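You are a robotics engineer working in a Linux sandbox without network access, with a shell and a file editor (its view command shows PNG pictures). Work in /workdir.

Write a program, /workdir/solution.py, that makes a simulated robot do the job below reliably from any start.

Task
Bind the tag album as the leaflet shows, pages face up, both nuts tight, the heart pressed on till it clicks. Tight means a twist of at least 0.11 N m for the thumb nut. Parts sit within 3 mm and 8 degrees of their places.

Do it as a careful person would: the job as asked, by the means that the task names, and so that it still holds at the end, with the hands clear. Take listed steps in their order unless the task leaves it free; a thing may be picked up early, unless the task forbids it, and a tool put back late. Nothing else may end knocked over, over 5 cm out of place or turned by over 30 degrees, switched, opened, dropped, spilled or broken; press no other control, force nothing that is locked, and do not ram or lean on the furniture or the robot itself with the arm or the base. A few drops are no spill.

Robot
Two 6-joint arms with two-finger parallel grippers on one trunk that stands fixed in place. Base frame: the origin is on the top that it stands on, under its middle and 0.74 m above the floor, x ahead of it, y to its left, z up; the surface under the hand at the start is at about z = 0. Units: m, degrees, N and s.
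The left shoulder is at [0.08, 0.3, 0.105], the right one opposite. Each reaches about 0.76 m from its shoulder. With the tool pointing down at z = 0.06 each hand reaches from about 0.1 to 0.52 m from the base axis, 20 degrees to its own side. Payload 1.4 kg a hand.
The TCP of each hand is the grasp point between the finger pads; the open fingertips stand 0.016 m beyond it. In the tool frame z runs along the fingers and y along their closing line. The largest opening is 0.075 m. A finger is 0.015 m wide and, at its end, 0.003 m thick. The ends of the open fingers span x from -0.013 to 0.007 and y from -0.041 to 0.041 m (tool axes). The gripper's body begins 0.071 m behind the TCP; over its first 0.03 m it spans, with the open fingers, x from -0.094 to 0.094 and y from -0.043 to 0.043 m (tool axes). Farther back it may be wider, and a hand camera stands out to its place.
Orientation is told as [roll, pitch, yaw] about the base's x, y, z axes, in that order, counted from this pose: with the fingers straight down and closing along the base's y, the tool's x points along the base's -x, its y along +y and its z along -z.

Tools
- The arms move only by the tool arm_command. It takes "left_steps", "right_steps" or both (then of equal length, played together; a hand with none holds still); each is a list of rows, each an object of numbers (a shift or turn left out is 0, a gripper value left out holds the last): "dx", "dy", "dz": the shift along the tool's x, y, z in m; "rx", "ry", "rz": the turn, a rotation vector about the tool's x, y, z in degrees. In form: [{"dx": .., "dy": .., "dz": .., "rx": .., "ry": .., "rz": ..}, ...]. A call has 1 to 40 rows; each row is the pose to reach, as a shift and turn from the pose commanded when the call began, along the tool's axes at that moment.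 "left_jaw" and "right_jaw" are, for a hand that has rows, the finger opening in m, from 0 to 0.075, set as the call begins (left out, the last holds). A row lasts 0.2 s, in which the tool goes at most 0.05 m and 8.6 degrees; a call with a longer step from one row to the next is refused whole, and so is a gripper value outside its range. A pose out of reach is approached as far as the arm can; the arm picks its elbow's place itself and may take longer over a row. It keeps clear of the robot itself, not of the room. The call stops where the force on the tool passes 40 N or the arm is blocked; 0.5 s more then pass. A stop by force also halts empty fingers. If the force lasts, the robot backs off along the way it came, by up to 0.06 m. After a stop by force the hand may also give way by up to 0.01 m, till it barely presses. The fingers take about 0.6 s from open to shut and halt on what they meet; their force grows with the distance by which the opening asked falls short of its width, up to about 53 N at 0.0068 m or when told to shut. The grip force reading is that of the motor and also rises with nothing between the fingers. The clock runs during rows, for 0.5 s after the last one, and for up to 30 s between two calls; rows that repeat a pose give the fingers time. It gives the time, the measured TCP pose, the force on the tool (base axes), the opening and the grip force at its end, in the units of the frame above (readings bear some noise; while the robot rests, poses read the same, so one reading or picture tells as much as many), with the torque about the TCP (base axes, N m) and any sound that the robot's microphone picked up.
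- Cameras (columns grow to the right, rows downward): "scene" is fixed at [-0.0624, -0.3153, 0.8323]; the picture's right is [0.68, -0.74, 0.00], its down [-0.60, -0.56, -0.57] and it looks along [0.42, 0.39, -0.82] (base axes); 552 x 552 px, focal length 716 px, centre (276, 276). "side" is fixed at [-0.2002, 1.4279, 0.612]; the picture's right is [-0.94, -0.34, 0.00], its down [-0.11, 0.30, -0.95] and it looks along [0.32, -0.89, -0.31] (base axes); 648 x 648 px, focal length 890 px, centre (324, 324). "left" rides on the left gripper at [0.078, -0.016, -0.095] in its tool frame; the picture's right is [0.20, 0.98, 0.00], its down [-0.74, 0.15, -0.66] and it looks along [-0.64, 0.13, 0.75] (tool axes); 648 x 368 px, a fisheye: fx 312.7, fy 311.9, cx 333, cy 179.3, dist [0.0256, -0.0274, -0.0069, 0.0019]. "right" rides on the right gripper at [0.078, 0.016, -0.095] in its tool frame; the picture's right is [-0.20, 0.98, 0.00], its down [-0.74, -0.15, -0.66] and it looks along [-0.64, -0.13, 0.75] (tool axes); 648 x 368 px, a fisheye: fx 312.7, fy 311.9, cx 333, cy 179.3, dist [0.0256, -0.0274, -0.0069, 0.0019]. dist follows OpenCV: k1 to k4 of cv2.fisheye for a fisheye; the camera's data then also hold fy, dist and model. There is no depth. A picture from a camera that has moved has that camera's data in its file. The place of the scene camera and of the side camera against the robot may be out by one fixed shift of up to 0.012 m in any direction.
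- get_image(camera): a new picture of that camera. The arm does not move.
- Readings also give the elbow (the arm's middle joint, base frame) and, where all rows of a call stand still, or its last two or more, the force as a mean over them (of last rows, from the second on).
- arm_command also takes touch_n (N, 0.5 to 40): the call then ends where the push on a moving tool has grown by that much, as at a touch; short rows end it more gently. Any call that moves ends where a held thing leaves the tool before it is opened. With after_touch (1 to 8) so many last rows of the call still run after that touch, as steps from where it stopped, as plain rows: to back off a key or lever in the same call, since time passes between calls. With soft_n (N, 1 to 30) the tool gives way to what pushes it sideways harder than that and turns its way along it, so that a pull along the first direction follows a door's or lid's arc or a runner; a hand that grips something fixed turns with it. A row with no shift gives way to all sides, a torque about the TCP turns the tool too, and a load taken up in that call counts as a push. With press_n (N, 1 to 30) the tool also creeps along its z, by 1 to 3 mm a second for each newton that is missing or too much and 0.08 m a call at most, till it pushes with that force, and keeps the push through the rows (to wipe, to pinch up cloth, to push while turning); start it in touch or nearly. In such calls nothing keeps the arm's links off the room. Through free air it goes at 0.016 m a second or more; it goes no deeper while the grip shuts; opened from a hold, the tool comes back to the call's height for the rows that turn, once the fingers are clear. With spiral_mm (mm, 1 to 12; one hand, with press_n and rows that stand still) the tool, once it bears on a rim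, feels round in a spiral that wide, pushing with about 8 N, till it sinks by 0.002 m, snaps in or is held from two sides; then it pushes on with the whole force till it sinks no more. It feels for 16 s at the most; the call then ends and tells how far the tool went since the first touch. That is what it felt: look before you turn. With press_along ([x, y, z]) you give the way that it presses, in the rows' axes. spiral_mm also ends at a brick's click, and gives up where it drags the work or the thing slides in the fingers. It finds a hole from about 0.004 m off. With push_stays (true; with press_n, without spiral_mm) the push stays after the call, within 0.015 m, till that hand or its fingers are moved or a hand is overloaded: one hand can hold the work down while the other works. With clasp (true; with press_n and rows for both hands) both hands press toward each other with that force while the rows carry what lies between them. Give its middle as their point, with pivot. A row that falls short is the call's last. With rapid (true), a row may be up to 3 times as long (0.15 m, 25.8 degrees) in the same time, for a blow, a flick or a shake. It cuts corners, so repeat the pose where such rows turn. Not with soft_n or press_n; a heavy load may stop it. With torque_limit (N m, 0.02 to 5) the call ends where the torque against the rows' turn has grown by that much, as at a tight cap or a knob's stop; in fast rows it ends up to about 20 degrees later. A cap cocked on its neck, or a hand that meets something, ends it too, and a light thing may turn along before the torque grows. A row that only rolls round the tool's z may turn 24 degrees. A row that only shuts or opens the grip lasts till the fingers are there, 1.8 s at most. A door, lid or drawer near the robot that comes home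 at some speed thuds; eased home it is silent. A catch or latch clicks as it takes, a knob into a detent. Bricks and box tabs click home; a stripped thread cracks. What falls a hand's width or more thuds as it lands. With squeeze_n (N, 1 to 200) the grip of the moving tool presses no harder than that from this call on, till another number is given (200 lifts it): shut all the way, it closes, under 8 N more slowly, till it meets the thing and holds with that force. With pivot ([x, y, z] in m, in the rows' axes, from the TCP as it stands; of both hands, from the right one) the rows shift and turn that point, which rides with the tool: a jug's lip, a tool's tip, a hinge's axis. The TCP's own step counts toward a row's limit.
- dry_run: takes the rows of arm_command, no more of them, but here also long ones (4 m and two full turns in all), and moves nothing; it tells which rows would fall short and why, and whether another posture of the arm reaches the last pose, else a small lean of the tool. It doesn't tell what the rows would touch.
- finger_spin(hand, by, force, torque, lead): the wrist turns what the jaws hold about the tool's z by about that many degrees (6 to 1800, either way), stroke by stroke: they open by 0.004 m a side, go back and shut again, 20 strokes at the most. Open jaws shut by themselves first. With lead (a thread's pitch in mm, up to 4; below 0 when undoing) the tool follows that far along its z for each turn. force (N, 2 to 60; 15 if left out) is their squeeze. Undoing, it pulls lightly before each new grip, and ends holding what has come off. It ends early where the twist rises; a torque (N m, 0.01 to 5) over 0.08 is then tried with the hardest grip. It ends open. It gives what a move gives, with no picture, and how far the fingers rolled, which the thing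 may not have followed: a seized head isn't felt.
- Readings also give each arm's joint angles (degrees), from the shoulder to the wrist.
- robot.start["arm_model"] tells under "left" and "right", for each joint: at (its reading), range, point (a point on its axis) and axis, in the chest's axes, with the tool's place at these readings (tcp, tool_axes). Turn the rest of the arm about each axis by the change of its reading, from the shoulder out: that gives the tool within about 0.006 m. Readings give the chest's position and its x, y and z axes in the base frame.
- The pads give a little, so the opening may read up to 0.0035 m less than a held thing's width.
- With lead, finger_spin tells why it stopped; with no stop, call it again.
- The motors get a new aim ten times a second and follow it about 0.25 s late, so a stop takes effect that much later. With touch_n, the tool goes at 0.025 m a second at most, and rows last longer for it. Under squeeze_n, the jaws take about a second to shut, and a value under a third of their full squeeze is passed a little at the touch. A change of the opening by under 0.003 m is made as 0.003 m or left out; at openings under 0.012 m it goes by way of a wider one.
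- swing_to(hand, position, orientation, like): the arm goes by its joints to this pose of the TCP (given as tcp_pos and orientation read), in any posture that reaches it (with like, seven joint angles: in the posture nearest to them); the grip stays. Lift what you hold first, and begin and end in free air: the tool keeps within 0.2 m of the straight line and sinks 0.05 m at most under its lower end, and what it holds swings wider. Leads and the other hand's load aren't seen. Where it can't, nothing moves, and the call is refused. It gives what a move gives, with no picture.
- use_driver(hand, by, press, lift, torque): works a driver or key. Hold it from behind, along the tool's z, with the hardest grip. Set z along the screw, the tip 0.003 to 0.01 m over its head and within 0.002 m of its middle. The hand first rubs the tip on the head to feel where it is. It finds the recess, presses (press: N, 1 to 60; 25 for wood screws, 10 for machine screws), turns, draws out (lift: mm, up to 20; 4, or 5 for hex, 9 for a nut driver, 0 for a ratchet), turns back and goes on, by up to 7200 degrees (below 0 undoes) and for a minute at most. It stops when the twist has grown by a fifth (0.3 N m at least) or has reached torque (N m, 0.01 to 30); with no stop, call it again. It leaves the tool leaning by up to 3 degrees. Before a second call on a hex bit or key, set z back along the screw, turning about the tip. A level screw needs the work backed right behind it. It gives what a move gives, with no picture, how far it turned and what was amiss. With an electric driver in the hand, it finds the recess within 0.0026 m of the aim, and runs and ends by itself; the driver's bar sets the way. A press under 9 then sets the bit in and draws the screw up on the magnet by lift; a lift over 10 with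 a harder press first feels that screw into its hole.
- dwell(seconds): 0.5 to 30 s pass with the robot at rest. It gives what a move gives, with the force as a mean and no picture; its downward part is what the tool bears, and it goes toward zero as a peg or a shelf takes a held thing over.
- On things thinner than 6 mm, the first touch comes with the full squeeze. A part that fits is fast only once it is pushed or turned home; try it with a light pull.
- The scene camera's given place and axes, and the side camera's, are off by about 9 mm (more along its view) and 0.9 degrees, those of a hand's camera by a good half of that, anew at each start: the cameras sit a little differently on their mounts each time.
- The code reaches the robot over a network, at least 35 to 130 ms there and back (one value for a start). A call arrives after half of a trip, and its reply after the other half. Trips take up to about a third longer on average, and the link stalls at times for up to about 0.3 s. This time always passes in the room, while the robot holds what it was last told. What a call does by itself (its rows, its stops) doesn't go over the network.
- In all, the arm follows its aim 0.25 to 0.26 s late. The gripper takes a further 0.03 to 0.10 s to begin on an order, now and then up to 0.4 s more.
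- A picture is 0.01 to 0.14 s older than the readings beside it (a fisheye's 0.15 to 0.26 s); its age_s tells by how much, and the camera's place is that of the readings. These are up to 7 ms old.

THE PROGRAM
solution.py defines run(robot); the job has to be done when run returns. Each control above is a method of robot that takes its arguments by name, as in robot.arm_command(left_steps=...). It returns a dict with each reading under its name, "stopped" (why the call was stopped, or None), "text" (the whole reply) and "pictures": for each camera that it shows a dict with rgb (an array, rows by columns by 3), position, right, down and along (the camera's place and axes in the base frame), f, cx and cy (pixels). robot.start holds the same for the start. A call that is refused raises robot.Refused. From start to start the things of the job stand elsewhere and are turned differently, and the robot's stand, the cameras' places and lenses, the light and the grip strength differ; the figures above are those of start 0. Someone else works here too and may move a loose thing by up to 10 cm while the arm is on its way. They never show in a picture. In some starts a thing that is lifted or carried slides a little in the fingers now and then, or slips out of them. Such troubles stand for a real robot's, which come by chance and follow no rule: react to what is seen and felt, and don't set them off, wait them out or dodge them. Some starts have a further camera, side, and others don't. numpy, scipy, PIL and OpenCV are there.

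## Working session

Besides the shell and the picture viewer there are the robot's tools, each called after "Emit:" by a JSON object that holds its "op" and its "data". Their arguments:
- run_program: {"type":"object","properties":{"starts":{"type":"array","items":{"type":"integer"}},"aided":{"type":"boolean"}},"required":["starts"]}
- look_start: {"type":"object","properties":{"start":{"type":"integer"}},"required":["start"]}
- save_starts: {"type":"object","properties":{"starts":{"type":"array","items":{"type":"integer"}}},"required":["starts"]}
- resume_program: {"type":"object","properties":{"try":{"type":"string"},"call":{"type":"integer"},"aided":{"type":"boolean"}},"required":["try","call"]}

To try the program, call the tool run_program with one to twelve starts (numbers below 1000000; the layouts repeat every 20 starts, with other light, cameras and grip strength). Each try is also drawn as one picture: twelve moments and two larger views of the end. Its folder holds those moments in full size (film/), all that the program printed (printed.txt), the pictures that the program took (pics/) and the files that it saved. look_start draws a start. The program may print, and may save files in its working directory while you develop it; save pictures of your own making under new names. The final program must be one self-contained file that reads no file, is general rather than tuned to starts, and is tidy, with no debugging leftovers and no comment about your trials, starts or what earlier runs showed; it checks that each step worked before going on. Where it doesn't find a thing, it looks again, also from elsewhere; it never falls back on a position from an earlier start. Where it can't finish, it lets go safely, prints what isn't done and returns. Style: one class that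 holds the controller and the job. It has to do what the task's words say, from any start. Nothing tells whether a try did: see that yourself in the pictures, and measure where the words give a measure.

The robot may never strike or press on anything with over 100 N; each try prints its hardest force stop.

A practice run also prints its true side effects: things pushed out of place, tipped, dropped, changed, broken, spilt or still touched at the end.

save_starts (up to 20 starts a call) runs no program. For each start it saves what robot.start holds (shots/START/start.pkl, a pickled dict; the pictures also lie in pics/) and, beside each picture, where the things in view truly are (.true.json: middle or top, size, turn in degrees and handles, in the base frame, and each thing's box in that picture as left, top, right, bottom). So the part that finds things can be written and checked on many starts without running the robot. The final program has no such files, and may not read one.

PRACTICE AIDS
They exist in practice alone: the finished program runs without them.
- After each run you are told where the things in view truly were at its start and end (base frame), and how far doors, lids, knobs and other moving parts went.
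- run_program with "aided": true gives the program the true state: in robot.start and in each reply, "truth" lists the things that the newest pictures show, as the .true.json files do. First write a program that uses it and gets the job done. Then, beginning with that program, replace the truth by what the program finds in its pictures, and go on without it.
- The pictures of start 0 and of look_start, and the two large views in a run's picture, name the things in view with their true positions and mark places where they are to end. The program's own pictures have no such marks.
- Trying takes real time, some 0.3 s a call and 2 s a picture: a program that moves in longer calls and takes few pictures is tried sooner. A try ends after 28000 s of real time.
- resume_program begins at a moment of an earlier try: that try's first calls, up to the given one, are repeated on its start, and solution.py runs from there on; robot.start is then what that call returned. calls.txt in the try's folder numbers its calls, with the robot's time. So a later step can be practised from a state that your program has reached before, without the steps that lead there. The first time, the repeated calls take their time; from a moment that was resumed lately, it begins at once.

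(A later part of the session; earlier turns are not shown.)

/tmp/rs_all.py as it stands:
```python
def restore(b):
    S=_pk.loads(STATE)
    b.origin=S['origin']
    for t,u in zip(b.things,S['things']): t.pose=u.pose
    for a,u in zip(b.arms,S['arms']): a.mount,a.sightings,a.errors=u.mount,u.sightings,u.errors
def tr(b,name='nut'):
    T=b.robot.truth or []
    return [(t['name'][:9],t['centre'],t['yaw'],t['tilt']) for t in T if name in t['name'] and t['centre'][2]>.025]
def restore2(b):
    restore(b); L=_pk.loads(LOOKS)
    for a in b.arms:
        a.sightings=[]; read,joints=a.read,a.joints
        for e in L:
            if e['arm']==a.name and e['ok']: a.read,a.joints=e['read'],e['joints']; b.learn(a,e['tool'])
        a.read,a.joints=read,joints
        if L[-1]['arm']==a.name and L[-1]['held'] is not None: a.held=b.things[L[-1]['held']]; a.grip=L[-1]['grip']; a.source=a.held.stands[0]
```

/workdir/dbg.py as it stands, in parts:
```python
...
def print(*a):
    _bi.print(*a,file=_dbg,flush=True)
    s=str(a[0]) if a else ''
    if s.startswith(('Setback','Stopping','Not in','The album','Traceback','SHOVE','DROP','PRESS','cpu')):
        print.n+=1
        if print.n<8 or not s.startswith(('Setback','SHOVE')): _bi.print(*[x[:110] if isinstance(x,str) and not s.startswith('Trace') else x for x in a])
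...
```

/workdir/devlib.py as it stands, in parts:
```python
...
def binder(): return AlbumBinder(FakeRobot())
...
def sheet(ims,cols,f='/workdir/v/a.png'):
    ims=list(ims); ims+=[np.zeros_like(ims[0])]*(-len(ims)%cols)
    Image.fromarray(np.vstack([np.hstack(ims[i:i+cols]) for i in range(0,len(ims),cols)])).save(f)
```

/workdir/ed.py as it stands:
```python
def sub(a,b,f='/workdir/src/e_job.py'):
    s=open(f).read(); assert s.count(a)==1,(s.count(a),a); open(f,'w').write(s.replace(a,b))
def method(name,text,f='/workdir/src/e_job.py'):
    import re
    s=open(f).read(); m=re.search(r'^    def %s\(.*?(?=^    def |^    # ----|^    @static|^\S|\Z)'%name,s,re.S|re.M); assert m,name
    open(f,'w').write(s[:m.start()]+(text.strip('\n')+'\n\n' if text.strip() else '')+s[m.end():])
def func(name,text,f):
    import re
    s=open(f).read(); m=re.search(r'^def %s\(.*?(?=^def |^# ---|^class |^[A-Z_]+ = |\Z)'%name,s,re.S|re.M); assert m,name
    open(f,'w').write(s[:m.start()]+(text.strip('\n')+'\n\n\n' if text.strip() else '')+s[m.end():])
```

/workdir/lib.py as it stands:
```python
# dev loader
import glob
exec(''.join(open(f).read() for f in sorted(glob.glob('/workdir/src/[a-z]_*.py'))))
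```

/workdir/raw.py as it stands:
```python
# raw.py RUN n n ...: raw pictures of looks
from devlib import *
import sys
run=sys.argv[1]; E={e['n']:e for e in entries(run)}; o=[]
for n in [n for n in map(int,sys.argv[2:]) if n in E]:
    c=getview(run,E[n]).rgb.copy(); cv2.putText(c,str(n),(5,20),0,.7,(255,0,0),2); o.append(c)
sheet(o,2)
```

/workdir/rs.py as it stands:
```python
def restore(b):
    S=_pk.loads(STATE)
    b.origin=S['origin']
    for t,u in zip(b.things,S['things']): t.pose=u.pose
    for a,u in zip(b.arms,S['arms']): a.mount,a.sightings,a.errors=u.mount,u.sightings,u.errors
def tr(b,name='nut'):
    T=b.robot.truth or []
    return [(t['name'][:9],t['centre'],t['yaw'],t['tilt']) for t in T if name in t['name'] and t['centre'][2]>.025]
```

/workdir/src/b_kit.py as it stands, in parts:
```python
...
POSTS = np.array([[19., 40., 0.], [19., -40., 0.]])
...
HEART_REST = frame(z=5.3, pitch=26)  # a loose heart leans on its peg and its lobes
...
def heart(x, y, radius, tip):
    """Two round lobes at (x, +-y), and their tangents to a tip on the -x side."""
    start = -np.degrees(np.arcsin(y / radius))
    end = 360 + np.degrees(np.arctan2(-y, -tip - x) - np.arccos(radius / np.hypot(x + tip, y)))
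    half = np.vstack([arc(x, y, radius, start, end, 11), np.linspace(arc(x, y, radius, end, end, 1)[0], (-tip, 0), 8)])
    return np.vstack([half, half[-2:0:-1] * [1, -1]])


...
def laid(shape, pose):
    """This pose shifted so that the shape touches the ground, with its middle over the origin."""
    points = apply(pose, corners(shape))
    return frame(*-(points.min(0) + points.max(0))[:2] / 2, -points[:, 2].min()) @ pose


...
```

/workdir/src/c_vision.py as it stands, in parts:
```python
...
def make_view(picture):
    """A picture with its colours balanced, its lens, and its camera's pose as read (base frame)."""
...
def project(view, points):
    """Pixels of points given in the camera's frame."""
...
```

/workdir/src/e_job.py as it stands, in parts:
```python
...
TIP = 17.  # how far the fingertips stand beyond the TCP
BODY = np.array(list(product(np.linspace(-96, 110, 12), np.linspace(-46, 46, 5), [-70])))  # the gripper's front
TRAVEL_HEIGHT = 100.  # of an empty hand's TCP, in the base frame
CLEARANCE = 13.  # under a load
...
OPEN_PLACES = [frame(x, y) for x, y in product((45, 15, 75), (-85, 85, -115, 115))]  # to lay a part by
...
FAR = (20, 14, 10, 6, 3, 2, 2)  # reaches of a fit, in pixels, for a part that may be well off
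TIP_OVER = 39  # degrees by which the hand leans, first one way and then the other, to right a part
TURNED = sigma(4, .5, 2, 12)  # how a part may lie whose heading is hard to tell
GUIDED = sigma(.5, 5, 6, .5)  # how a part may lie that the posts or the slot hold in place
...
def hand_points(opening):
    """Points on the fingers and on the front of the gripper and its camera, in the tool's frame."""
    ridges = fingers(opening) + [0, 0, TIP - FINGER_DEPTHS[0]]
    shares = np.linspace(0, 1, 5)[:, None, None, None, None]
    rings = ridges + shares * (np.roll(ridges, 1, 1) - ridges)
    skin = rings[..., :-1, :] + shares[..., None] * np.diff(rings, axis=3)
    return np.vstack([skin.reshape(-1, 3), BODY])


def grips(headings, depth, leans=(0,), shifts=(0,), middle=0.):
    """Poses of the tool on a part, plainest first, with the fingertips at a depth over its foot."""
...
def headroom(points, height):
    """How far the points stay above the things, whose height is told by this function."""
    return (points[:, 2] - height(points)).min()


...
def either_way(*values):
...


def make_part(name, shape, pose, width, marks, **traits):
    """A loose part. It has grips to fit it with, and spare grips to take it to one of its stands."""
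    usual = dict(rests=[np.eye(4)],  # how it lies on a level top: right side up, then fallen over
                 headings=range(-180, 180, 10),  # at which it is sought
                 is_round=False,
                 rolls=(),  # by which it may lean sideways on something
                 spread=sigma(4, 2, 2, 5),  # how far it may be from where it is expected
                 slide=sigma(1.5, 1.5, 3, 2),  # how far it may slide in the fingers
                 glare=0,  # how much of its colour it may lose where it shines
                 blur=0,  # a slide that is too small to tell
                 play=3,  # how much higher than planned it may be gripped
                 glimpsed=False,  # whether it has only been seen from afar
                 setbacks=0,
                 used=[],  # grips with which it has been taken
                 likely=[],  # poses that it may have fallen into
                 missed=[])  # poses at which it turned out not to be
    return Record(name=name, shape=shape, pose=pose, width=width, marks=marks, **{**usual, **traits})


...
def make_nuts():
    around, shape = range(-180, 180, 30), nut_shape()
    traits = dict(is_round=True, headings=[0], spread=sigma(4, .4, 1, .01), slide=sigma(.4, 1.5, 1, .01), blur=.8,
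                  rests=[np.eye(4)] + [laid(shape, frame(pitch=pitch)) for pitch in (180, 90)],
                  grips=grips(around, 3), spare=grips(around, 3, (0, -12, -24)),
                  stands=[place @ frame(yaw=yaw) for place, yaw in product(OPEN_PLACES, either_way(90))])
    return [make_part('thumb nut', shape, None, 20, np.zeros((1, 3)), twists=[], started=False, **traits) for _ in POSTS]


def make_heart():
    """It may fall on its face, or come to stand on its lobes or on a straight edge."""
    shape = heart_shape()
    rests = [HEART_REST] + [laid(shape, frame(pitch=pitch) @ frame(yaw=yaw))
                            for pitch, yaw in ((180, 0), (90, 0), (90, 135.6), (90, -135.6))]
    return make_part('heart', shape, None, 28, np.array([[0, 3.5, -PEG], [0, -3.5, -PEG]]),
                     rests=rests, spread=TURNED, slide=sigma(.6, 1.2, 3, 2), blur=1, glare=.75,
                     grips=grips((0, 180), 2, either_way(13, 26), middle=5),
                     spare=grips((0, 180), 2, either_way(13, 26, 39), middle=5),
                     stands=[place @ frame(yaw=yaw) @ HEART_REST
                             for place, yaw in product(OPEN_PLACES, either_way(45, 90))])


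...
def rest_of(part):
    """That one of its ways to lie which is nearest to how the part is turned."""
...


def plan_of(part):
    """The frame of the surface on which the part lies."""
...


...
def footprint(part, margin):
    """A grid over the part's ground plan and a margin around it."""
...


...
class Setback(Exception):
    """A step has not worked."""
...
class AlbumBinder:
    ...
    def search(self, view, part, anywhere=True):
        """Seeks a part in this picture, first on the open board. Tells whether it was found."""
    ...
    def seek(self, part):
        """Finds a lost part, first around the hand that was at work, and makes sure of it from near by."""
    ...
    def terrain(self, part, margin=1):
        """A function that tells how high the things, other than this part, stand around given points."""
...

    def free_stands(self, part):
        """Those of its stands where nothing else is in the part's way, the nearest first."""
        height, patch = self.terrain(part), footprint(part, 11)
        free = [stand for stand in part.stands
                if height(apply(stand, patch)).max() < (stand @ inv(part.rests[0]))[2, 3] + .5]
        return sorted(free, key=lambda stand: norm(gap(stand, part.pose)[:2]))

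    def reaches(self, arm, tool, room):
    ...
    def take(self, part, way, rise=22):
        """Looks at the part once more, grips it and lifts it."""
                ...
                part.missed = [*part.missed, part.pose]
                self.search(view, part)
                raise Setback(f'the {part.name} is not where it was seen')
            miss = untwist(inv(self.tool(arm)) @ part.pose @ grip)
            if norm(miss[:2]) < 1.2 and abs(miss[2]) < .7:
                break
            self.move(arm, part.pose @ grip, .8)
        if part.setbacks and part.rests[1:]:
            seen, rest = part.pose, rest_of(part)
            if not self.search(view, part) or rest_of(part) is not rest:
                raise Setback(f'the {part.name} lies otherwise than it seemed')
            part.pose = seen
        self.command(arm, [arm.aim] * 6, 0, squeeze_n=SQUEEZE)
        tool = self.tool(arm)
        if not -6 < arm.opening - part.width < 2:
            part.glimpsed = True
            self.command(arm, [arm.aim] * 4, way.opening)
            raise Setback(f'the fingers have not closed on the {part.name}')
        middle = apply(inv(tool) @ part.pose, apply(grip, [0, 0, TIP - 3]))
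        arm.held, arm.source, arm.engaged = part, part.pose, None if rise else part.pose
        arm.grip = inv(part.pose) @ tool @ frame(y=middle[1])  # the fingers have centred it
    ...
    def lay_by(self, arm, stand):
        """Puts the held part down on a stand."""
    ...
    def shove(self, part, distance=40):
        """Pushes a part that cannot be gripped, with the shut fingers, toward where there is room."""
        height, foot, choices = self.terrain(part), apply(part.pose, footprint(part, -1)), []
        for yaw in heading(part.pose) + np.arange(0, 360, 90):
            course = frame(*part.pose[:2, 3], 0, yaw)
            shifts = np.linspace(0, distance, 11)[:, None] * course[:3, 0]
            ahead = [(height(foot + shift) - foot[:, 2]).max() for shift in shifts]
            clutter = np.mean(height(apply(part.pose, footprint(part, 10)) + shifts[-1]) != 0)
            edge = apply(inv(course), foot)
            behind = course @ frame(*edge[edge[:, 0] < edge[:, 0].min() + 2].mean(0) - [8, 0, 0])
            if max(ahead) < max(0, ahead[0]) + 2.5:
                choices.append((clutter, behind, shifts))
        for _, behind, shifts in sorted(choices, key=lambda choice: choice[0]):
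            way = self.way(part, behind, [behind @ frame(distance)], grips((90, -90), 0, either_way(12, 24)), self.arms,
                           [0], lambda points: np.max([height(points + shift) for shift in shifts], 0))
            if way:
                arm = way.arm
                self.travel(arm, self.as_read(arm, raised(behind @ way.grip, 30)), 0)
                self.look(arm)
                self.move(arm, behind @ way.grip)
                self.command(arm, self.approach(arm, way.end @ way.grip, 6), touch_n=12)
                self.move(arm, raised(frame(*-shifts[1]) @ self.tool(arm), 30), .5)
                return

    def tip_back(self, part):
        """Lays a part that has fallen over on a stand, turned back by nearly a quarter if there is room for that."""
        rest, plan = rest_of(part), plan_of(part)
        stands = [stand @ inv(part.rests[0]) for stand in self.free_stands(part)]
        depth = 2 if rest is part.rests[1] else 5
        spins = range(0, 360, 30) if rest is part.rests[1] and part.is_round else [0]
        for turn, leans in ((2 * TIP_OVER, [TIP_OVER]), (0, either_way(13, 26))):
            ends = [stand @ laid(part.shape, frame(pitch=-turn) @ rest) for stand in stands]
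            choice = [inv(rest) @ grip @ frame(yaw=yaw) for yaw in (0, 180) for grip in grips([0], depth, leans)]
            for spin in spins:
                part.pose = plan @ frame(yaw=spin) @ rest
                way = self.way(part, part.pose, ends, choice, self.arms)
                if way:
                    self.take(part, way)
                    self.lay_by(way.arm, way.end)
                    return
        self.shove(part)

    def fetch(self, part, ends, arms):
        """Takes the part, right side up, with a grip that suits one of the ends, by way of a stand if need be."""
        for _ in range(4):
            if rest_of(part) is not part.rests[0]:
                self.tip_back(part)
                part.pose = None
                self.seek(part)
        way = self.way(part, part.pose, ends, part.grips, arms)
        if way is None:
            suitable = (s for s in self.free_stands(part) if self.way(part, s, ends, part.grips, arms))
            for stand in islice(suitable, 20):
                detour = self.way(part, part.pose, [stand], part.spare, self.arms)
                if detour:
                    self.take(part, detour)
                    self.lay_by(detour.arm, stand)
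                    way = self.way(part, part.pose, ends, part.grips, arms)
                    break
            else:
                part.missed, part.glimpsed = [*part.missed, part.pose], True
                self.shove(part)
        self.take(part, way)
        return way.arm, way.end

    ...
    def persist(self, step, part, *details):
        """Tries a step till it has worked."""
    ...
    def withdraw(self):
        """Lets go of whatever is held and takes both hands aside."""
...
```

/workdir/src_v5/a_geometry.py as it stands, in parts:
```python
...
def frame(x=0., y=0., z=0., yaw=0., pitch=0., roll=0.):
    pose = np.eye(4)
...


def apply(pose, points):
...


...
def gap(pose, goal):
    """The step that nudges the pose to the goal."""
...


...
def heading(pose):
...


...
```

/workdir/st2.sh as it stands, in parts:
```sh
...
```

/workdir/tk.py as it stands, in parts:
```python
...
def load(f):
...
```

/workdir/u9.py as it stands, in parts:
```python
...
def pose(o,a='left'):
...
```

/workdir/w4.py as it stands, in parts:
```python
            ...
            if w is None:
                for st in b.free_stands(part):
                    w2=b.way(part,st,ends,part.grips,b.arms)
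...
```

View /workdir/v/a.png

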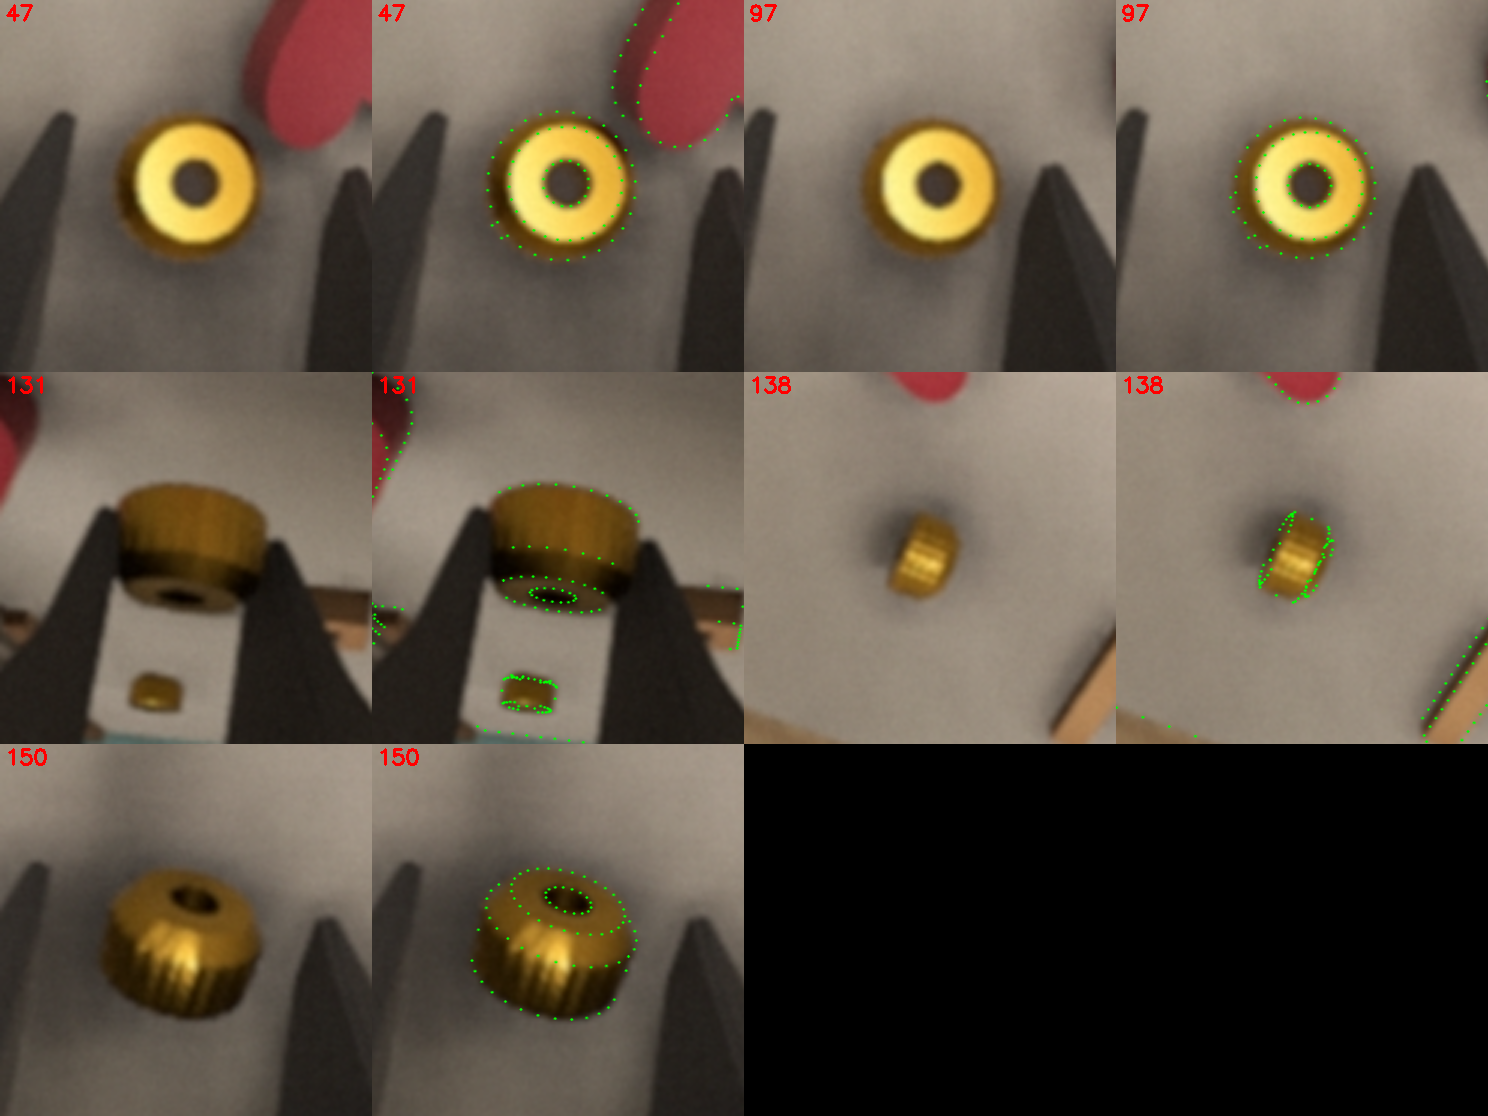

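```bash
cd /workdir; python - <<'E'
import pickle,numpy as np
C={n:(k,kw,o) for n,k,kw,o in pickle.load(open('runs/045_start21/calls.pkl','rb'))}
for n in list(range(38,50))+list(range(87,100))+list(range(121,136)):
    k,kw,o=C[n]
    if k=='arm_command': print(n,o.get('left_tcp_pos'),o.get('left_orientation'),o.get('left_force'),o.get('left_wrist_torque'),o['left_joint angles'])
E
ls runs/045_start21/film; python raw.py 045_start21 91 97
```

```text
38 [0.3829, 0.2353, 0.0584] [3.8, 40.6, 69.7] [0.4, 0.6, 0.1] [-0.03, 0.0, 0.0] [-9.5, 38.6, 0.0, 85.9, 82.2, 58.0, 51.0]
40 [0.3817, 0.2354, 0.0338] [3.8, 40.9, 72.6] [1.1, -0.8, 1.3] [0.02, -0.02, -0.05] [-10.2, 39.2, 0.0, 91.0, 75.3, 56.8, 53.2]
42 [0.3827, 0.2349, 0.0344] [3.3, 41.0, 74.9] [-1.5, -1.2, 1.4] [0.04, -0.11, -0.01] [-10.7, 37.7, 0.0, 93.3, 73.1, 55.6, 55.4]
44 [0.3799, 0.2371, 0.0357] [4.9, 41.2, 73.8] [0.1, 0.4, 3.3] [0.28, -0.16, 0.0] [-10.5, 39.2, 0.0, 91.0, 76.3, 56.9, 53.4]
46 [0.3803, 0.2369, 0.0351] [4.9, 41.1, 73.5] [-1.5, -1.0, 2.9] [0.28, -0.17, 0.09] [-10.4, 39.4, 0.0, 90.7, 76.4, 57.0, 53.2]
48 [0.3815, 0.238, 0.0338] [4.5, 41.1, 70.6] [-1.5, -0.8, 4.8] [0.45, -0.35, 0.14] [-10.0, 41.1, 0.0, 88.2, 78.3, 57.9, 50.8]
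49 [0.3814, 0.2377, 0.0336] [3.9, 41.0, 69.6] [-3.0, 0.6, 5.6] [0.45, -0.53, 0.09] [-9.9, 41.0, 0.0, 88.2, 78.1, 57.9, 50.2]
87 [0.4028, 0.2362, 0.0639] [2.3, 40.7, 70.4] [-0.7, -0.4, -0.1] [-0.02, 0.01, -0.02] [-9.6, 41.0, 0.0, 80.4, 83.7, 56.7, 52.3]
88 [0.4035, 0.2359, 0.0567] [4.0, 40.7, 71.5] [-0.6, -0.7, 0.3] [-0.02, -0.04, -0.04] [-9.5, 42.3, 0.0, 79.9, 83.6, 57.2, 52.8]
90 [0.4046, 0.2369, 0.0415] [3.2, 41.3, 71.9] [-1.4, 0.5, 3.2] [0.33, -0.05, -0.04] [-9.9, 43.4, 0.0, 82.0, 80.2, 56.3, 52.9]
92 [0.4096, 0.2376, 0.0404] [0.8, 40.7, 74.0] [1.5, 0.0, 5.9] [0.7, -0.09, -0.19] [-10.6, 40.9, 0.0, 85.8, 75.2, 54.7, 56.1]
94 [0.4073, 0.2382, 0.0403] [2.1, 40.9, 73.6] [1.5, -1.7, 10.3] [1.06, -0.21, -0.3] [-10.5, 41.8, 0.0, 84.4, 77.2, 55.5, 55.0]
96 [0.4069, 0.2384, 0.04] [2.2, 40.8, 73.7] [3.5, -0.4, 13.7] [1.47, -0.22, -0.39] [-10.5, 41.7, 0.0, 84.6, 77.0, 55.5, 55.1]
98 [0.4047, 0.2386, 0.0392] [3.9, 40.6, 73.8] [4.9, -1.3, 18.0] [1.94, -0.38, -0.51] [-10.2, 42.7, 0.0, 83.3, 78.9, 56.5, 54.5]
99 [0.4014, 0.2402, 0.0403] [4.1, 41.1, 73.7] [1.4, -0.5, 17.4] [1.76, -0.76, -0.11] [-10.6, 42.5, 0.0, 83.7, 79.4, 56.4, 53.8]
121 [0.3989, 0.2313, 0.0544] [-3.3, -39.9, -106.2] [-1.0, 0.2, -0.1] [0.04, 0.01, 0.03] [0.2, 28.0, 0.0, 88.9, 79.9, 53.1, -112.8]
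123 [0.3993, 0.2303, 0.0278] [-3.2, -40.0, -107.8] [1.1, -0.3, 0.0] [0.0, -0.02, 0.0] [0.5, 30.3, 0.0, 91.7, 75.7, 53.4, -114.4]
125 [0.3979, 0.2308, 0.0298] [-3.2, -40.2, -109.2] [-0.5, -0.1, 0.0] [0.0, 0.02, 0.0] [0.4, 30.7, 0.0, 90.9, 77.3, 53.7, -116.2]
127 [0.3991, 0.2305, 0.0295] [-3.4, -40.4, -109.4] [0.7, 0.3, 0.1] [0.0, -0.04, 0.05] [0.4, 31.3, 0.0, 90.1, 77.9, 53.6, -116.6]
129 [0.3987, 0.23, 0.0296] [-3.6, -40.5, -109.3] [0.3, 0.1, 0.4] [-0.04, 0.0, 0.01] [0.5, 31.3, 0.0, 90.1, 78.0, 53.6, -116.6]
130 [0.3985, 0.2302, 0.0516] [-3.9, -40.5, -109.2] [0.0, 0.9, 0.1] [-0.01, 0.01, 0.03] [0.6, 30.2, 0.0, 86.6, 82.8, 53.7, -116.6]
132 [0.3987, 0.2404, 0.0524] [6.2, 39.2, 91.7] [2.4, 0.5, 0.2] [0.01, 0.04, 0.03] [-12.7, 30.6, 0.0, 98.7, 67.1, 53.4, 71.4]
133 [0.3989, 0.2401, 0.0469] [6.5, 39.1, 91.9] [-0.1, 0.4, 0.3] [-0.01, -0.02, 0.0] [-12.6, 31.2, 0.0, 99.0, 66.2, 53.5, 71.5]
134 [0.3996, 0.2406, 0.0361] [6.0, 39.0, 91.6] [-0.8, 0.4, 1.8] [0.33, -0.09, 0.06] [-12.6, 32.2, 0.0, 100.0, 63.8, 53.5, 71.5]
135 [0.3992, 0.2408, 0.0366] [6.3, 39.4, 92.2] [1.4, -0.3, 2.9] [0.28, -0.05, 0.0] [-12.8, 32.2, 0.0, 100.2, 63.9, 53.2, 71.6]
00_0s.png
01_60s.png
02_112s.png
03_193s.png
04_275s.png
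05_427s.png
06_599s.png
07_888s.png
08_1056s.png
09_1328s.png
10_1575s.png
11_1937s.png
```

View /workdir/v/a.png

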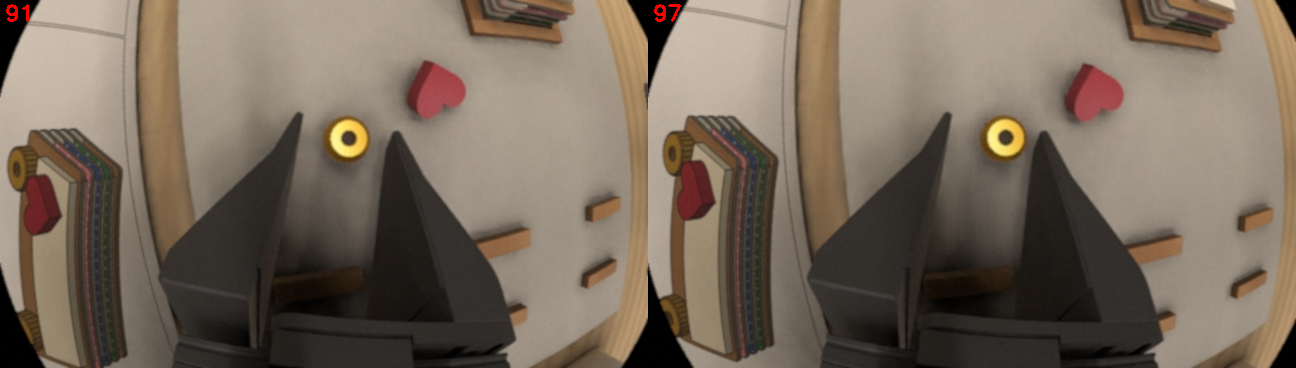

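```bash
cd /workdir; cat > w11.py <<'E'
from devlib import *
b=binder(); S=b.robot.start; o=[]
for cam in S['pictures']:
    if cam not in('side','scene'): continue
    p=S['pictures'][cam]; v=make_view(p)
    for a in b.arms:
        s=4; im=cv2.resize(p['rgb'],None,fx=s,fy=s,interpolation=cv2.INTER_CUBIC)
        px=project(v,apply(inv(v.pose)@a.read,hand_points(75)))
        c=project(v,apply(inv(v.pose)@a.read,np.array([[0,0,-50.]])))[0]
        if not(0<c[0]<v.size[1] and 0<c[1]<v.size[0]): continue
        for u,w in (px[-60:]+.5)*s: cv2.circle(im,(int(u),int(w)),2,(255,0,0),-1)
        for u,w in (px[:-60:5]+.5)*s: cv2.circle(im,(int(u),int(w)),1,(0,255,0),-1)
        P=np.pad(im,((600,600),(600,600),(0,0))); u,w=(c*s+600).astype(int); o.append(cv2.resize(P[w-500:w+500,u-500:u+500],(600,600)))
sheet(o,2)
E
python w11.py
```

```text
(no output)
```

View /workdir/v/a.png

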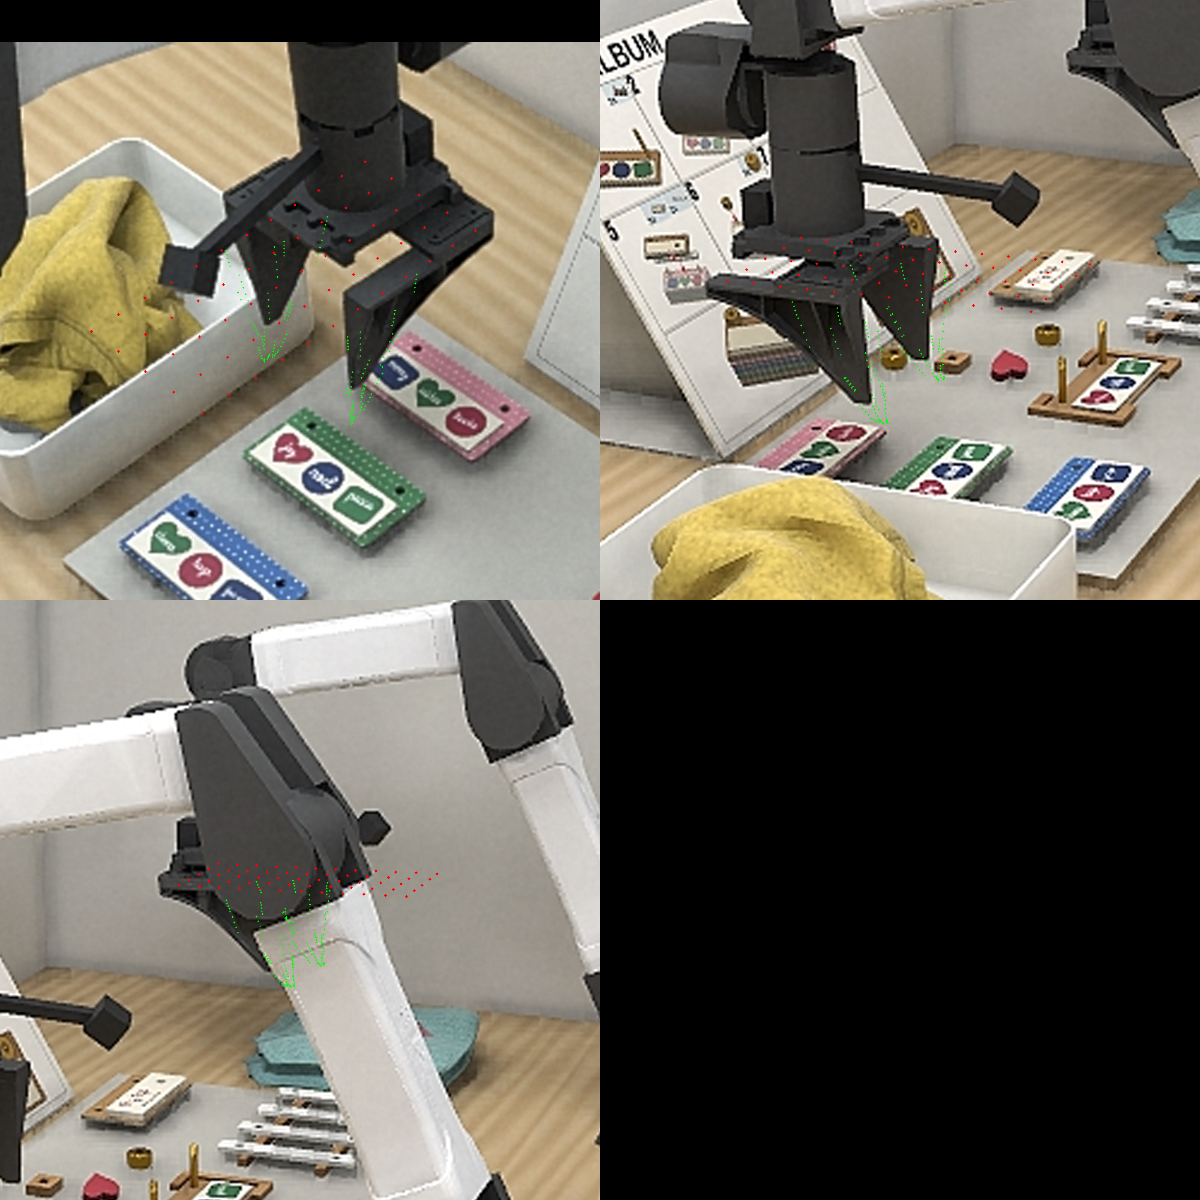

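```bash
cd /workdir; cat > e6.py <<'E'
from ed import *
sub('''BODY = np.array(list(product(np.linspace(-96, 110, 12), np.linspace(-46, 46, 5), [-70])))  # the gripper's front
''','''BODY = np.array([(x, y, np.interp(x, (-100, 10, 94, 110), (-55, -58, -85, -100)))  # the fingers' roots and the camera
                 for x, y in product(np.linspace(-100, 110, 22), np.linspace(-46, 46, 9))])
''')
sub('''TIP_OVER = 39  # degrees by which the hand leans, first one way and then the other, to right a part
''','''LEANS = (31, -47)  # the hand's steepest, with its camera high and low; from one to the other it tips a part over
''')
sub('''"""Points on the fingers and on the front of the gripper and its camera, in the tool's frame."""''','''"""Points on the fingers and on the gripper's body, in the tool's frame."""''')
sub('''                     stands=[place @ frame(yaw=yaw) @ HEART_REST
                             for place, yaw in product(OPEN_PLACES, either_way(45, 90))])''','''                     stands=[place @ frame(yaw=yaw) for place, yaw in product(OPEN_PLACES, either_way(45, 90))])''')
sub("rests=rests, spread=TURNED,","rests=rests, waist=(5, 0, 4.5), spread=TURNED,")
sub("                  rests=[np.eye(4)] + [laid(shape, frame(pitch=pitch)) for pitch in (180, 90)],","                  rests=[np.eye(4)] + [laid(shape, frame(pitch=pitch)) for pitch in (180, 90)], waist=(0, 0, 7),")
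sub("                 headings=range(-180, 180, 10),  # at","                 waist=(0, 0, 0),  # where it is gripped when it has fallen over\n                 headings=range(-180, 180, 10),  # at")
method('free_stands','''
    def free_stands(self, part):
        """Its poses on those of its stands where nothing else is in the part's way, the nearest first."""
        height, patch = self.terrain(part), footprint(part, 11)
        free = [stand @ rest_of(part) for stand in part.stands if headroom(apply(stand, patch), height) > -.5]
        return sorted(free, key=lambda stand: norm(gap(stand, part.pose)[:2]))
''')
sub('''            seen, rest = part.pose, rest_of(part)
            if not self.search(view, part) or rest_of(part) is not rest:
                raise Setback(f'the {part.name} lies otherwise than it seemed')
            part.pose = seen
''','''            seen = part.pose
            if self.search(view, part) and part.pose[:3, 2] @ seen[:3, 2] < .9:
                raise Setback(f'the {part.name} lies otherwise than it seemed')
            part.pose, part.glimpsed = seen, False
''')
sub('''        height, foot, choices = self.terrain(part), apply(part.pose, footprint(part, -1)), []
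        for yaw in heading(part.pose) + np.arange(0, 360, 90):
            course = frame(*part.pose[:2, 3], 0, yaw)
''','''        height, plan, choices = self.terrain(part), plan_of(part), []
        foot = apply(plan, footprint(part, -1))
        for yaw in heading(plan) + np.arange(0, 360, 90):
            course = frame(*plan[:2, 3], 0, yaw)
''')
sub("clutter = np.mean(height(apply(part.pose, footprint(part, 10))","clutter = np.mean(height(apply(plan, footprint(part, 10))")
method('tip_back','')
method('fetch','''
    def fetch(self, part, ends, arms, choice=None, spare=None):
        """Takes the part with a grip that suits one of the ends, by way of a stand if need be."""
        choice, spare = choice or part.grips, spare or part.spare
        way = self.way(part, part.pose, ends, choice, arms)
        if way is None:
            suitable = (stand for stand in self.free_stands(part) if self.way(part, stand, ends, choice, arms))
            for stand in islice(suitable, 20):
                detour = self.way(part, part.pose, [stand], spare, self.arms)
                if detour:
                    self.take(part, detour)
                    self.lay_by(detour.arm, stand)
                    way = self.way(part, part.pose, ends, choice, arms)
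                    break
            else:
                part.missed, part.glimpsed = [*part.missed, part.pose], True
                self.shove(part)
        self.take(part, way)
        return way.arm, way.end

    def set_upright(self, part):
        """Tips a part that has fallen over back, by nearly a quarter turn at a time."""
        for _ in range(4):
            rest = rest_of(part)
            if rest is part.rests[0]:
                return
            middle, _, height = apply(rest, part.waist)
            depth = max(1.5, height - 4.5)
            steep = [grips([yaw], depth, [lean], middle=middle)[0] for yaw, lean in zip((0, 180), LEANS)]
            spare = grips((0, 180), depth, either_way(13, 26), middle=middle)
            tipped = inv(rest) @ laid(part.shape, frame(pitch=LEANS[1] - LEANS[0]) @ rest)
            ends = [stand @ tipped for stand in self.free_stands(part)]
            self.lay_by(*self.fetch(part, ends, self.arms, list(inv(rest) @ steep), list(inv(rest) @ spare)))
            part.pose = None
            self.seek(part)
        raise Setback(f'the {part.name} does not stay upright')
''')
sub('''                    self.seek(part)
                return step(part, *details)''','''                    self.seek(part)
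                self.set_upright(part)
                return step(part, *details)''')
E
python e6.py; cat > ex15.py <<'E'
VERBOSE=False
def main(b):
    restore2(b)
    for a in b.arms: a.held=None
    b.heart.pose=frame(34,92,0,108)@HEART_REST
    n=b.nuts[0]; n.pose=None; n.setbacks=1
    b.persist(b.fasten,n,POSTS[0])
    b.withdraw()
E
cat w4.py; ./st2.sh 044_start21 268 ex15.py
```

```text
# planning check over layouts with an earlier run's arms
from devlib import *
import sys,time
eu=lambda g:Rotation.from_matrix((g@DOWN)[:3,:3]).as_euler('ZYX',degrees=True).round()
def fresh(run):
    b=binder(); S=pickle.load(open(f'runs/{run}/state.pkl','rb')); b.arms=S['arms']; b.origin=S['origin']
    b.keeps_clear=lambda *a:True
    return b
def show(w): return None if w is None else '%s %s lean %.0f y %.0f'%(w.arm.name[0],w.opening,eu(w.grip)[1],w.grip[1,3])
for run in sys.argv[1:]:
    b=fresh(run); print(run,b.origin[:2,3].round(),round(heading(b.origin)))
    for n,(s,p) in enumerate(zip(b.strips,b.sheets)):
        level=3+7*n
        for part,ends in ((s,[NEST@frame(19,0,level,y) for y in (0,180)]),(p,[NEST@frame(z=level+4)])):
            t=time.time(); w=b.way(part,part.pose,ends,part.grips,b.arms); txt=show(w)
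            if w is None:
                for st in b.free_stands(part):
                    w2=b.way(part,st,ends,part.grips,b.arms)
                    if w2:
                        d=b.way(part,part.pose,[st],part.spare,b.arms)
                        if d: txt='via %s %.0f: %s then %s'%(st[:2,3],heading(st),show(d),show(w2)); break
            print('  ',part.name,txt,'%.1fs'%(time.time()-t)); part.pose=ends[0]
1848 solution.py
```

```bash
cd /workdir; R="044_start21 044_start22 044_start24 044_start27 044_start35 044_start37 044_start38 044_start39 044_start46 044_start51 044_start53 044_start54 041_start25 041_start34"; python w4.py $R | sed 's/ [0-9.]*s$//' > /tmp/new.txt; mkdir -p /tmp/old && cp -r src /tmp/old/src_new; cat > /tmp/cmp.py <<'E'
import re,glob
s=open('/workdir/w4.py').read().replace('from devlib import *','from devlib import *\nimport lib\nlib.BODY=np.array(list(product(np.linspace(-96, 110, 12), np.linspace(-46, 46, 5), [-70])))')
open('/workdir/w4o.py','w').write(s)
E
python /tmp/cmp.py; python w4o.py $R | sed 's/ [0-9.]*s$//' > /tmp/old.txt; diff /tmp/old.txt /tmp/new.txt; grep -c . /tmp/new.txt; grep -c None /tmp/new.txt
```

```text
3c3
<    green page l 72 lean 0 y -20
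---
>    green page l 72 lean 0 y 0
5c5
<    blue page l 72 lean 0 y -20
---
>    blue page l 72 lean 0 y 0
7c7
<    pink page l 72 lean 0 y -20
---
>    pink page l 72 lean 0 y 0
12c12
<    green page l 72 lean 0 y -20
---
>    green page l 72 lean 0 y 0
14c14
<    blue page l 72 lean 0 y -20
---
>    blue page l 72 lean 0 y 0
16c16
<    pink page l 72 lean 0 y -20
---
>    pink page l 72 lean 0 y 0
21c21
<    green page l 72 lean 0 y -20
---
>    green page l 72 lean 0 y 0
23c23
<    blue page l 72 lean 0 y -20
---
>    blue page l 72 lean 0 y 0
25c25
<    pink page l 72 lean 0 y -20
---
>    pink page l 72 lean 0 y 0
30c30
<    green page l 72 lean 0 y -20
---
>    green page l 72 lean 0 y 0
32c32
<    blue page l 72 lean -12 y -35
---
>    blue page l 72 lean 0 y 0
34c34
<    pink page l 72 lean -12 y -35
---
>    pink page l 72 lean 0 y 0
39c39
<    green page l 72 lean -12 y -35
---
>    green page l 72 lean 0 y 0
41c41
<    blue page r 72 lean -12 y -23
---
>    blue page l 72 lean 0 y 20
43c43
<    pink page l 72 lean -12 y -35
---
>    pink page l 72 lean 0 y 20
48c48
<    green page l 72 lean 0 y -20
---
>    green page l 72 lean 0 y 0
50c50
<    blue page l 72 lean 0 y -20
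---
>    blue page l 72 lean 0 y 0
52c52
<    pink page l 72 lean 0 y -20
---
>    pink page l 72 lean 0 y 0
57c57
<    green page l 72 lean 0 y -20
---
>    green page l 72 lean 0 y 0
59c59
<    blue page l 72 lean 0 y -20
---
>    blue page l 72 lean 0 y 0
61c61
<    pink page l 72 lean 0 y -20
---
>    pink page l 72 lean 0 y 0
66c66
<    green page l 72 lean 0 y -20
---
>    green page l 72 lean 0 y 0
68c68
<    blue page l 72 lean 0 y -20
---
>    blue page l 72 lean 0 y 0
70c70
<    pink page l 72 lean 0 y -20
---
>    pink page l 72 lean 0 y 0
75c75
<    green page l 72 lean -12 y -35
---
>    green page l 72 lean 0 y 20
77c77
<    blue page r 72 lean -24 y -6
---
>    blue page l 72 lean 0 y 38
79c79
<    pink page l 72 lean -12 y -35
---
>    pink page l 72 lean -12 y -17
81c81
<    front cover r 72 lean -12 y 17
---
>    front cover r 72 lean 0 y -20
84c84
<    green page l 72 lean 0 y -20
---
>    green page l 72 lean 0 y 0
86c86
<    blue page l 72 lean 0 y -20
---
>    blue page l 72 lean 0 y 0
88c88
<    pink page l 72 lean 0 y -20
---
>    pink page l 72 lean 0 y 0
93c93
<    green page l 72 lean 0 y -20
---
>    green page l 72 lean 0 y 0
95c95
<    blue page l 72 lean 0 y -20
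---
>    blue page l 72 lean 0 y 0
97c97
<    pink page l 72 lean 0 y -20
---
>    pink page l 72 lean 0 y 0
102c102
<    green page l 72 lean 0 y -20
---
>    green page l 72 lean 0 y 0
104c104
<    blue page l 72 lean 0 y -20
---
>    blue page l 72 lean 0 y 0
106c106
<    pink page l 72 lean 0 y -20
---
>    pink page l 72 lean 0 y 0
111c111
<    green page l 72 lean 0 y -20
---
>    green page l 72 lean 0 y 0
113c113
<    blue page l 72 lean 0 y -20
---
>    blue page l 72 lean 0 y 0
115c115
<    pink page l 72 lean 0 y -20
---
>    pink page l 72 lean 0 y 0
120c120
<    green page l 72 lean 0 y -20
---
>    green page l 72 lean 0 y 0
122c122
<    blue page l 72 lean 0 y -20
---
>    blue page l 72 lean 0 y 0
124c124
<    pink page l 72 lean 0 y -20
---
>    pink page l 72 lean 0 y 0
126
0
```

Emit:
{"op": "resume_program", "data": {"try": "044_start21", "call": 268}}

```text
start 21: the program ran to its end; ended at 1222 s after 227 calls; force stops 0; side effects: none; picture: runs/046_start21/film.png
truly, at the start (base frame, m): spine strip middle [0.257, 0.005, 0.021], turned 0.0 degrees; album page middle [0.327, 0.32, 0.022], turned -90.0 degrees; spine strip middle [0.257, -0.041, 0.021], turned 0.0 degrees; album page middle [0.227, 0.32, 0.022], turned -90.0 degrees; spine strip middle [0.257, -0.087, 0.021], turned 0.0 degrees; album page middle [0.422, 0.32, 0.022], turned -90.0 degrees; spine strip middle [0.257, -0.133, 0.021], turned 0.0 degrees; album front cover middle [0.417, -0.075, 0.023], turned -90.0 degrees; thumb nut middle [0.349, 0.005, 0.017], turned -72.0 degrees; thumb nut middle [0.432, 0.22, 0.017], turned -85.0 degrees; heart brad middle [0.363, 0.215, 0.018], turned 8.0 degrees; folded teal t-shirt middle [0.282, -0.284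, 0.03], turned -89.0 degrees; folded teal t-shirt middle [0.288, -0.279, 0.01], turned -91.0 degrees; album kit board middle [0.322, 0.12, 0.01], turned -90.0 degrees; album back cover middle [0.287, 0.12, 0.029], turned -90.0 degrees; album leaflet middle [0.595, 0.162, 0.133], turned -90.0 degrees
truly, at the end (base frame, m): album page middle [0.287, 0.12, 0.021], turned -90.0 degrees; album page middle [0.287, 0.12, 0.028], turned -91.0 degrees; album page middle [0.287, 0.121, 0.035], turned -91.0 degrees; album front cover middle [0.287, 0.12, 0.043], turned -90.0 degrees; thumb nut middle [0.306, 0.16, 0.047], turned -88.0 degrees; heart brad middle [0.356, 0.212, 0.018], turned 18.0 degrees; folded teal t-shirt middle [0.282, -0.284, 0.03], turned -89.0 degrees; yellow t-shirt middle [0.314, 0.533, 0.037], its own corners (two of the hem, then the upper outer ends) [[0.328, 0.484, 0.005], [0.268, 0.502, 0.006], [0.227, 0.531, 0.005], [0.327, 0.568, 0.006]], the middle of its top edge [0.268, 0.515, 0.051], 18% lying open; folded teal t-shirt middle [0.288, -0.279, 0.01], turned -91.0 degrees; t-shirt basket middle [0.302, 0.53, 0.033], turned 0.0 degrees; album back cover middle [0.287, 0.12, 0.029], turned -90.0 degrees; album kit board middle [0.322, 0.12, 0.01], turned -90.0 degrees; album leaflet middle [0.595, 0.162, 0.133], turned -90.0 degrees
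Setback: the thumb nut is not where it was seen [14].
SHOVE 25 thumb nut
Setback: the thumb nut is out of reach [25].
Setback: the thumb nut lies otherwise than it seemed [40].
SHOVE 51 thumb nut
Setback: the thumb nut is out of reach [58].
Setback: the thumb nut lies otherwise than it seemed [72].
cpu 149.693279762 t 1221.5
```

```bash
cd /workdir; cat runs/04[14]*/debug.txt runs/040*/printed.txt | grep -E "^TAKE [0-9]+ .*(page|cover)" | sed -E 's/^TAKE [0-9]+ [a-z]+ (page|cover)/\1/; s/-0\./0./g' | tr -s ' ' | sed 's/\[ /[/g' | sort | uniq -c | sort -rn | head -24; cut -c1-150 runs/046_start21/debug.txt
```

```text
     61 page left 72 [0. -20. 15.] [-90. 0. 0.] ()
     16 cover right 72 [0. 32.3 15.8] [90. -24. 0.] ()
     16 cover right 72 [0. 17.1 15.8] [90. -12. 0.] ()
     11 page left 72 [0. -35.1 15.8] [-90. -12. 0.] ()
      6 cover left 72 [0. 2.9 15.8] [-90. -12. 0.] ()
      5 cover right 72 [0. 0. 15.] [90. 0. 0.] ()
      3 page right 72 [0. -5.7 15.8] [90. -24. 0.] ()
      3 page left 72 [0. 38. 17.6] [90. 0. 0.] ()
      2 page left 72 [0. -43.7 14.5] [-90. 24. 0.] ()
      1 page right 72 [0. -22.9 15.8] [90. -12. 0.] ()
      1 page left 72 [0. 35.1 15.8] [90. -12. 0.] ()
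      1 page left 72 [0. -40.9 14.9] [-90. 12. 0.] ()
      1 page left 72 [0. -14.3 14.5] [90. 24. 0.] ()
      1 cover right 72 [0. 0. 15.3] [90. 0. 0.] (0,)
      1 cover left 72 [0. 25.7 15.8] [-90. -24. 0.] ()
      1 cover left 72 [0. 22.9 15.8] [-90. -12. 0.] ()
      1 cover left 72 [0. 0. 15.] [-90. 0. 0.] ()
      1 cover left 72 [0. 0. 15.4] [-90. 0. 0.] (0,)
      1 cover left 72 [0. -20. 15.] [-90. 0. 0.] ()
== thumb nut call 0 t 0
  search 3 thumb nut (array([ 55.88, 111.79,  12.  ]), 140, 0, 'rest', 1)
  search 5 thumb nut (array([ 55.51, 111.66,   0.  ]), 0, 0, 'rest', 0)
TAKE 10 thumb nut left 36 [ 0. -0. 20.] [0. 0. 0.] ()
  search 14 thumb nut (array([ 55.97, 111.81,  12.  ]), -99, 0, 'rest', 1)
Setback: the thumb nut is not where it was seen [14].
SHOVE 25 thumb nut
  after 25
Setback: the thumb nut is out of reach [25].
  search 27 thumb nut (array([ 50.83, 111.57,   4.55]), 0, 16, 'rest', 0)
TAKE 34 thumb nut left 36 [-4.9 -2.8 20.8] [ 30. -24.   0.] ()
  search 40 thumb nut (array([ 56.21, 111.99,  12.  ]), -62, 0, 'rest', 1)
Setback: the thumb nut lies otherwise than it seemed [40].
SHOVE 51 thumb nut
  after 58
Setback: the thumb nut is out of reach [58].
  search 61 thumb nut (array([ 40.78, 142.56,   0.  ]), 0, 0, 'rest', 0)
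TAKE 66 thumb nut left 36 [ 0.  0. 20.] [-90.   0.   0.] ()
  search 72 thumb nut (array([ 40.72, 141.75,  12.  ]), -135, 0, 'rest', 1)
Setback: the thumb nut lies otherwise than it seemed [72].
TAKE 77 thumb nut left 36 [ 0.  -0.  -6.5] [-180.    0. -180.] ()
  search 82 thumb nut (array([ 41.  , 142.52,  12.  ]), -100, 0, 'rest', 1)
LAYBY 85 thumb nut [ 75. 115.  12.] 90.00000000000001
TAKE 92 thumb nut left 36 [-7.2  0.  -5.9] [180. -31. 180.] ()
  search 98 thumb nut (array([ 75.21, 114.75,  12.  ]), 60, 0, 'rest', 1)
  held: opening 18.9 grip [-7.2 -0.6 -5.5] [-175.  -31. -180.]
LAYBY 101 thumb nut [ 68.97 115.    12.2 ] 180.0
  search 107 thumb nut (array([ 60.21, 117.28,   0.  ]), 0, 0, 'rest', 0)
  search 109 thumb nut (array([ 59.96, 117.36,   0.  ]), 0, 0, 'rest', 0)
TAKE 114 thumb nut left 36 [-0. -0. 20.] [0. 0. 0.] ()
  search 118 thumb nut (array([ 59.37, 117.3 ,   0.  ]), 0, 0, 'rest', 0)
  stroke 224 left 31 z 32.4 free 0.07 [0.26 0.19 0.31]
cpu 149.693279762 t 1221.5
```

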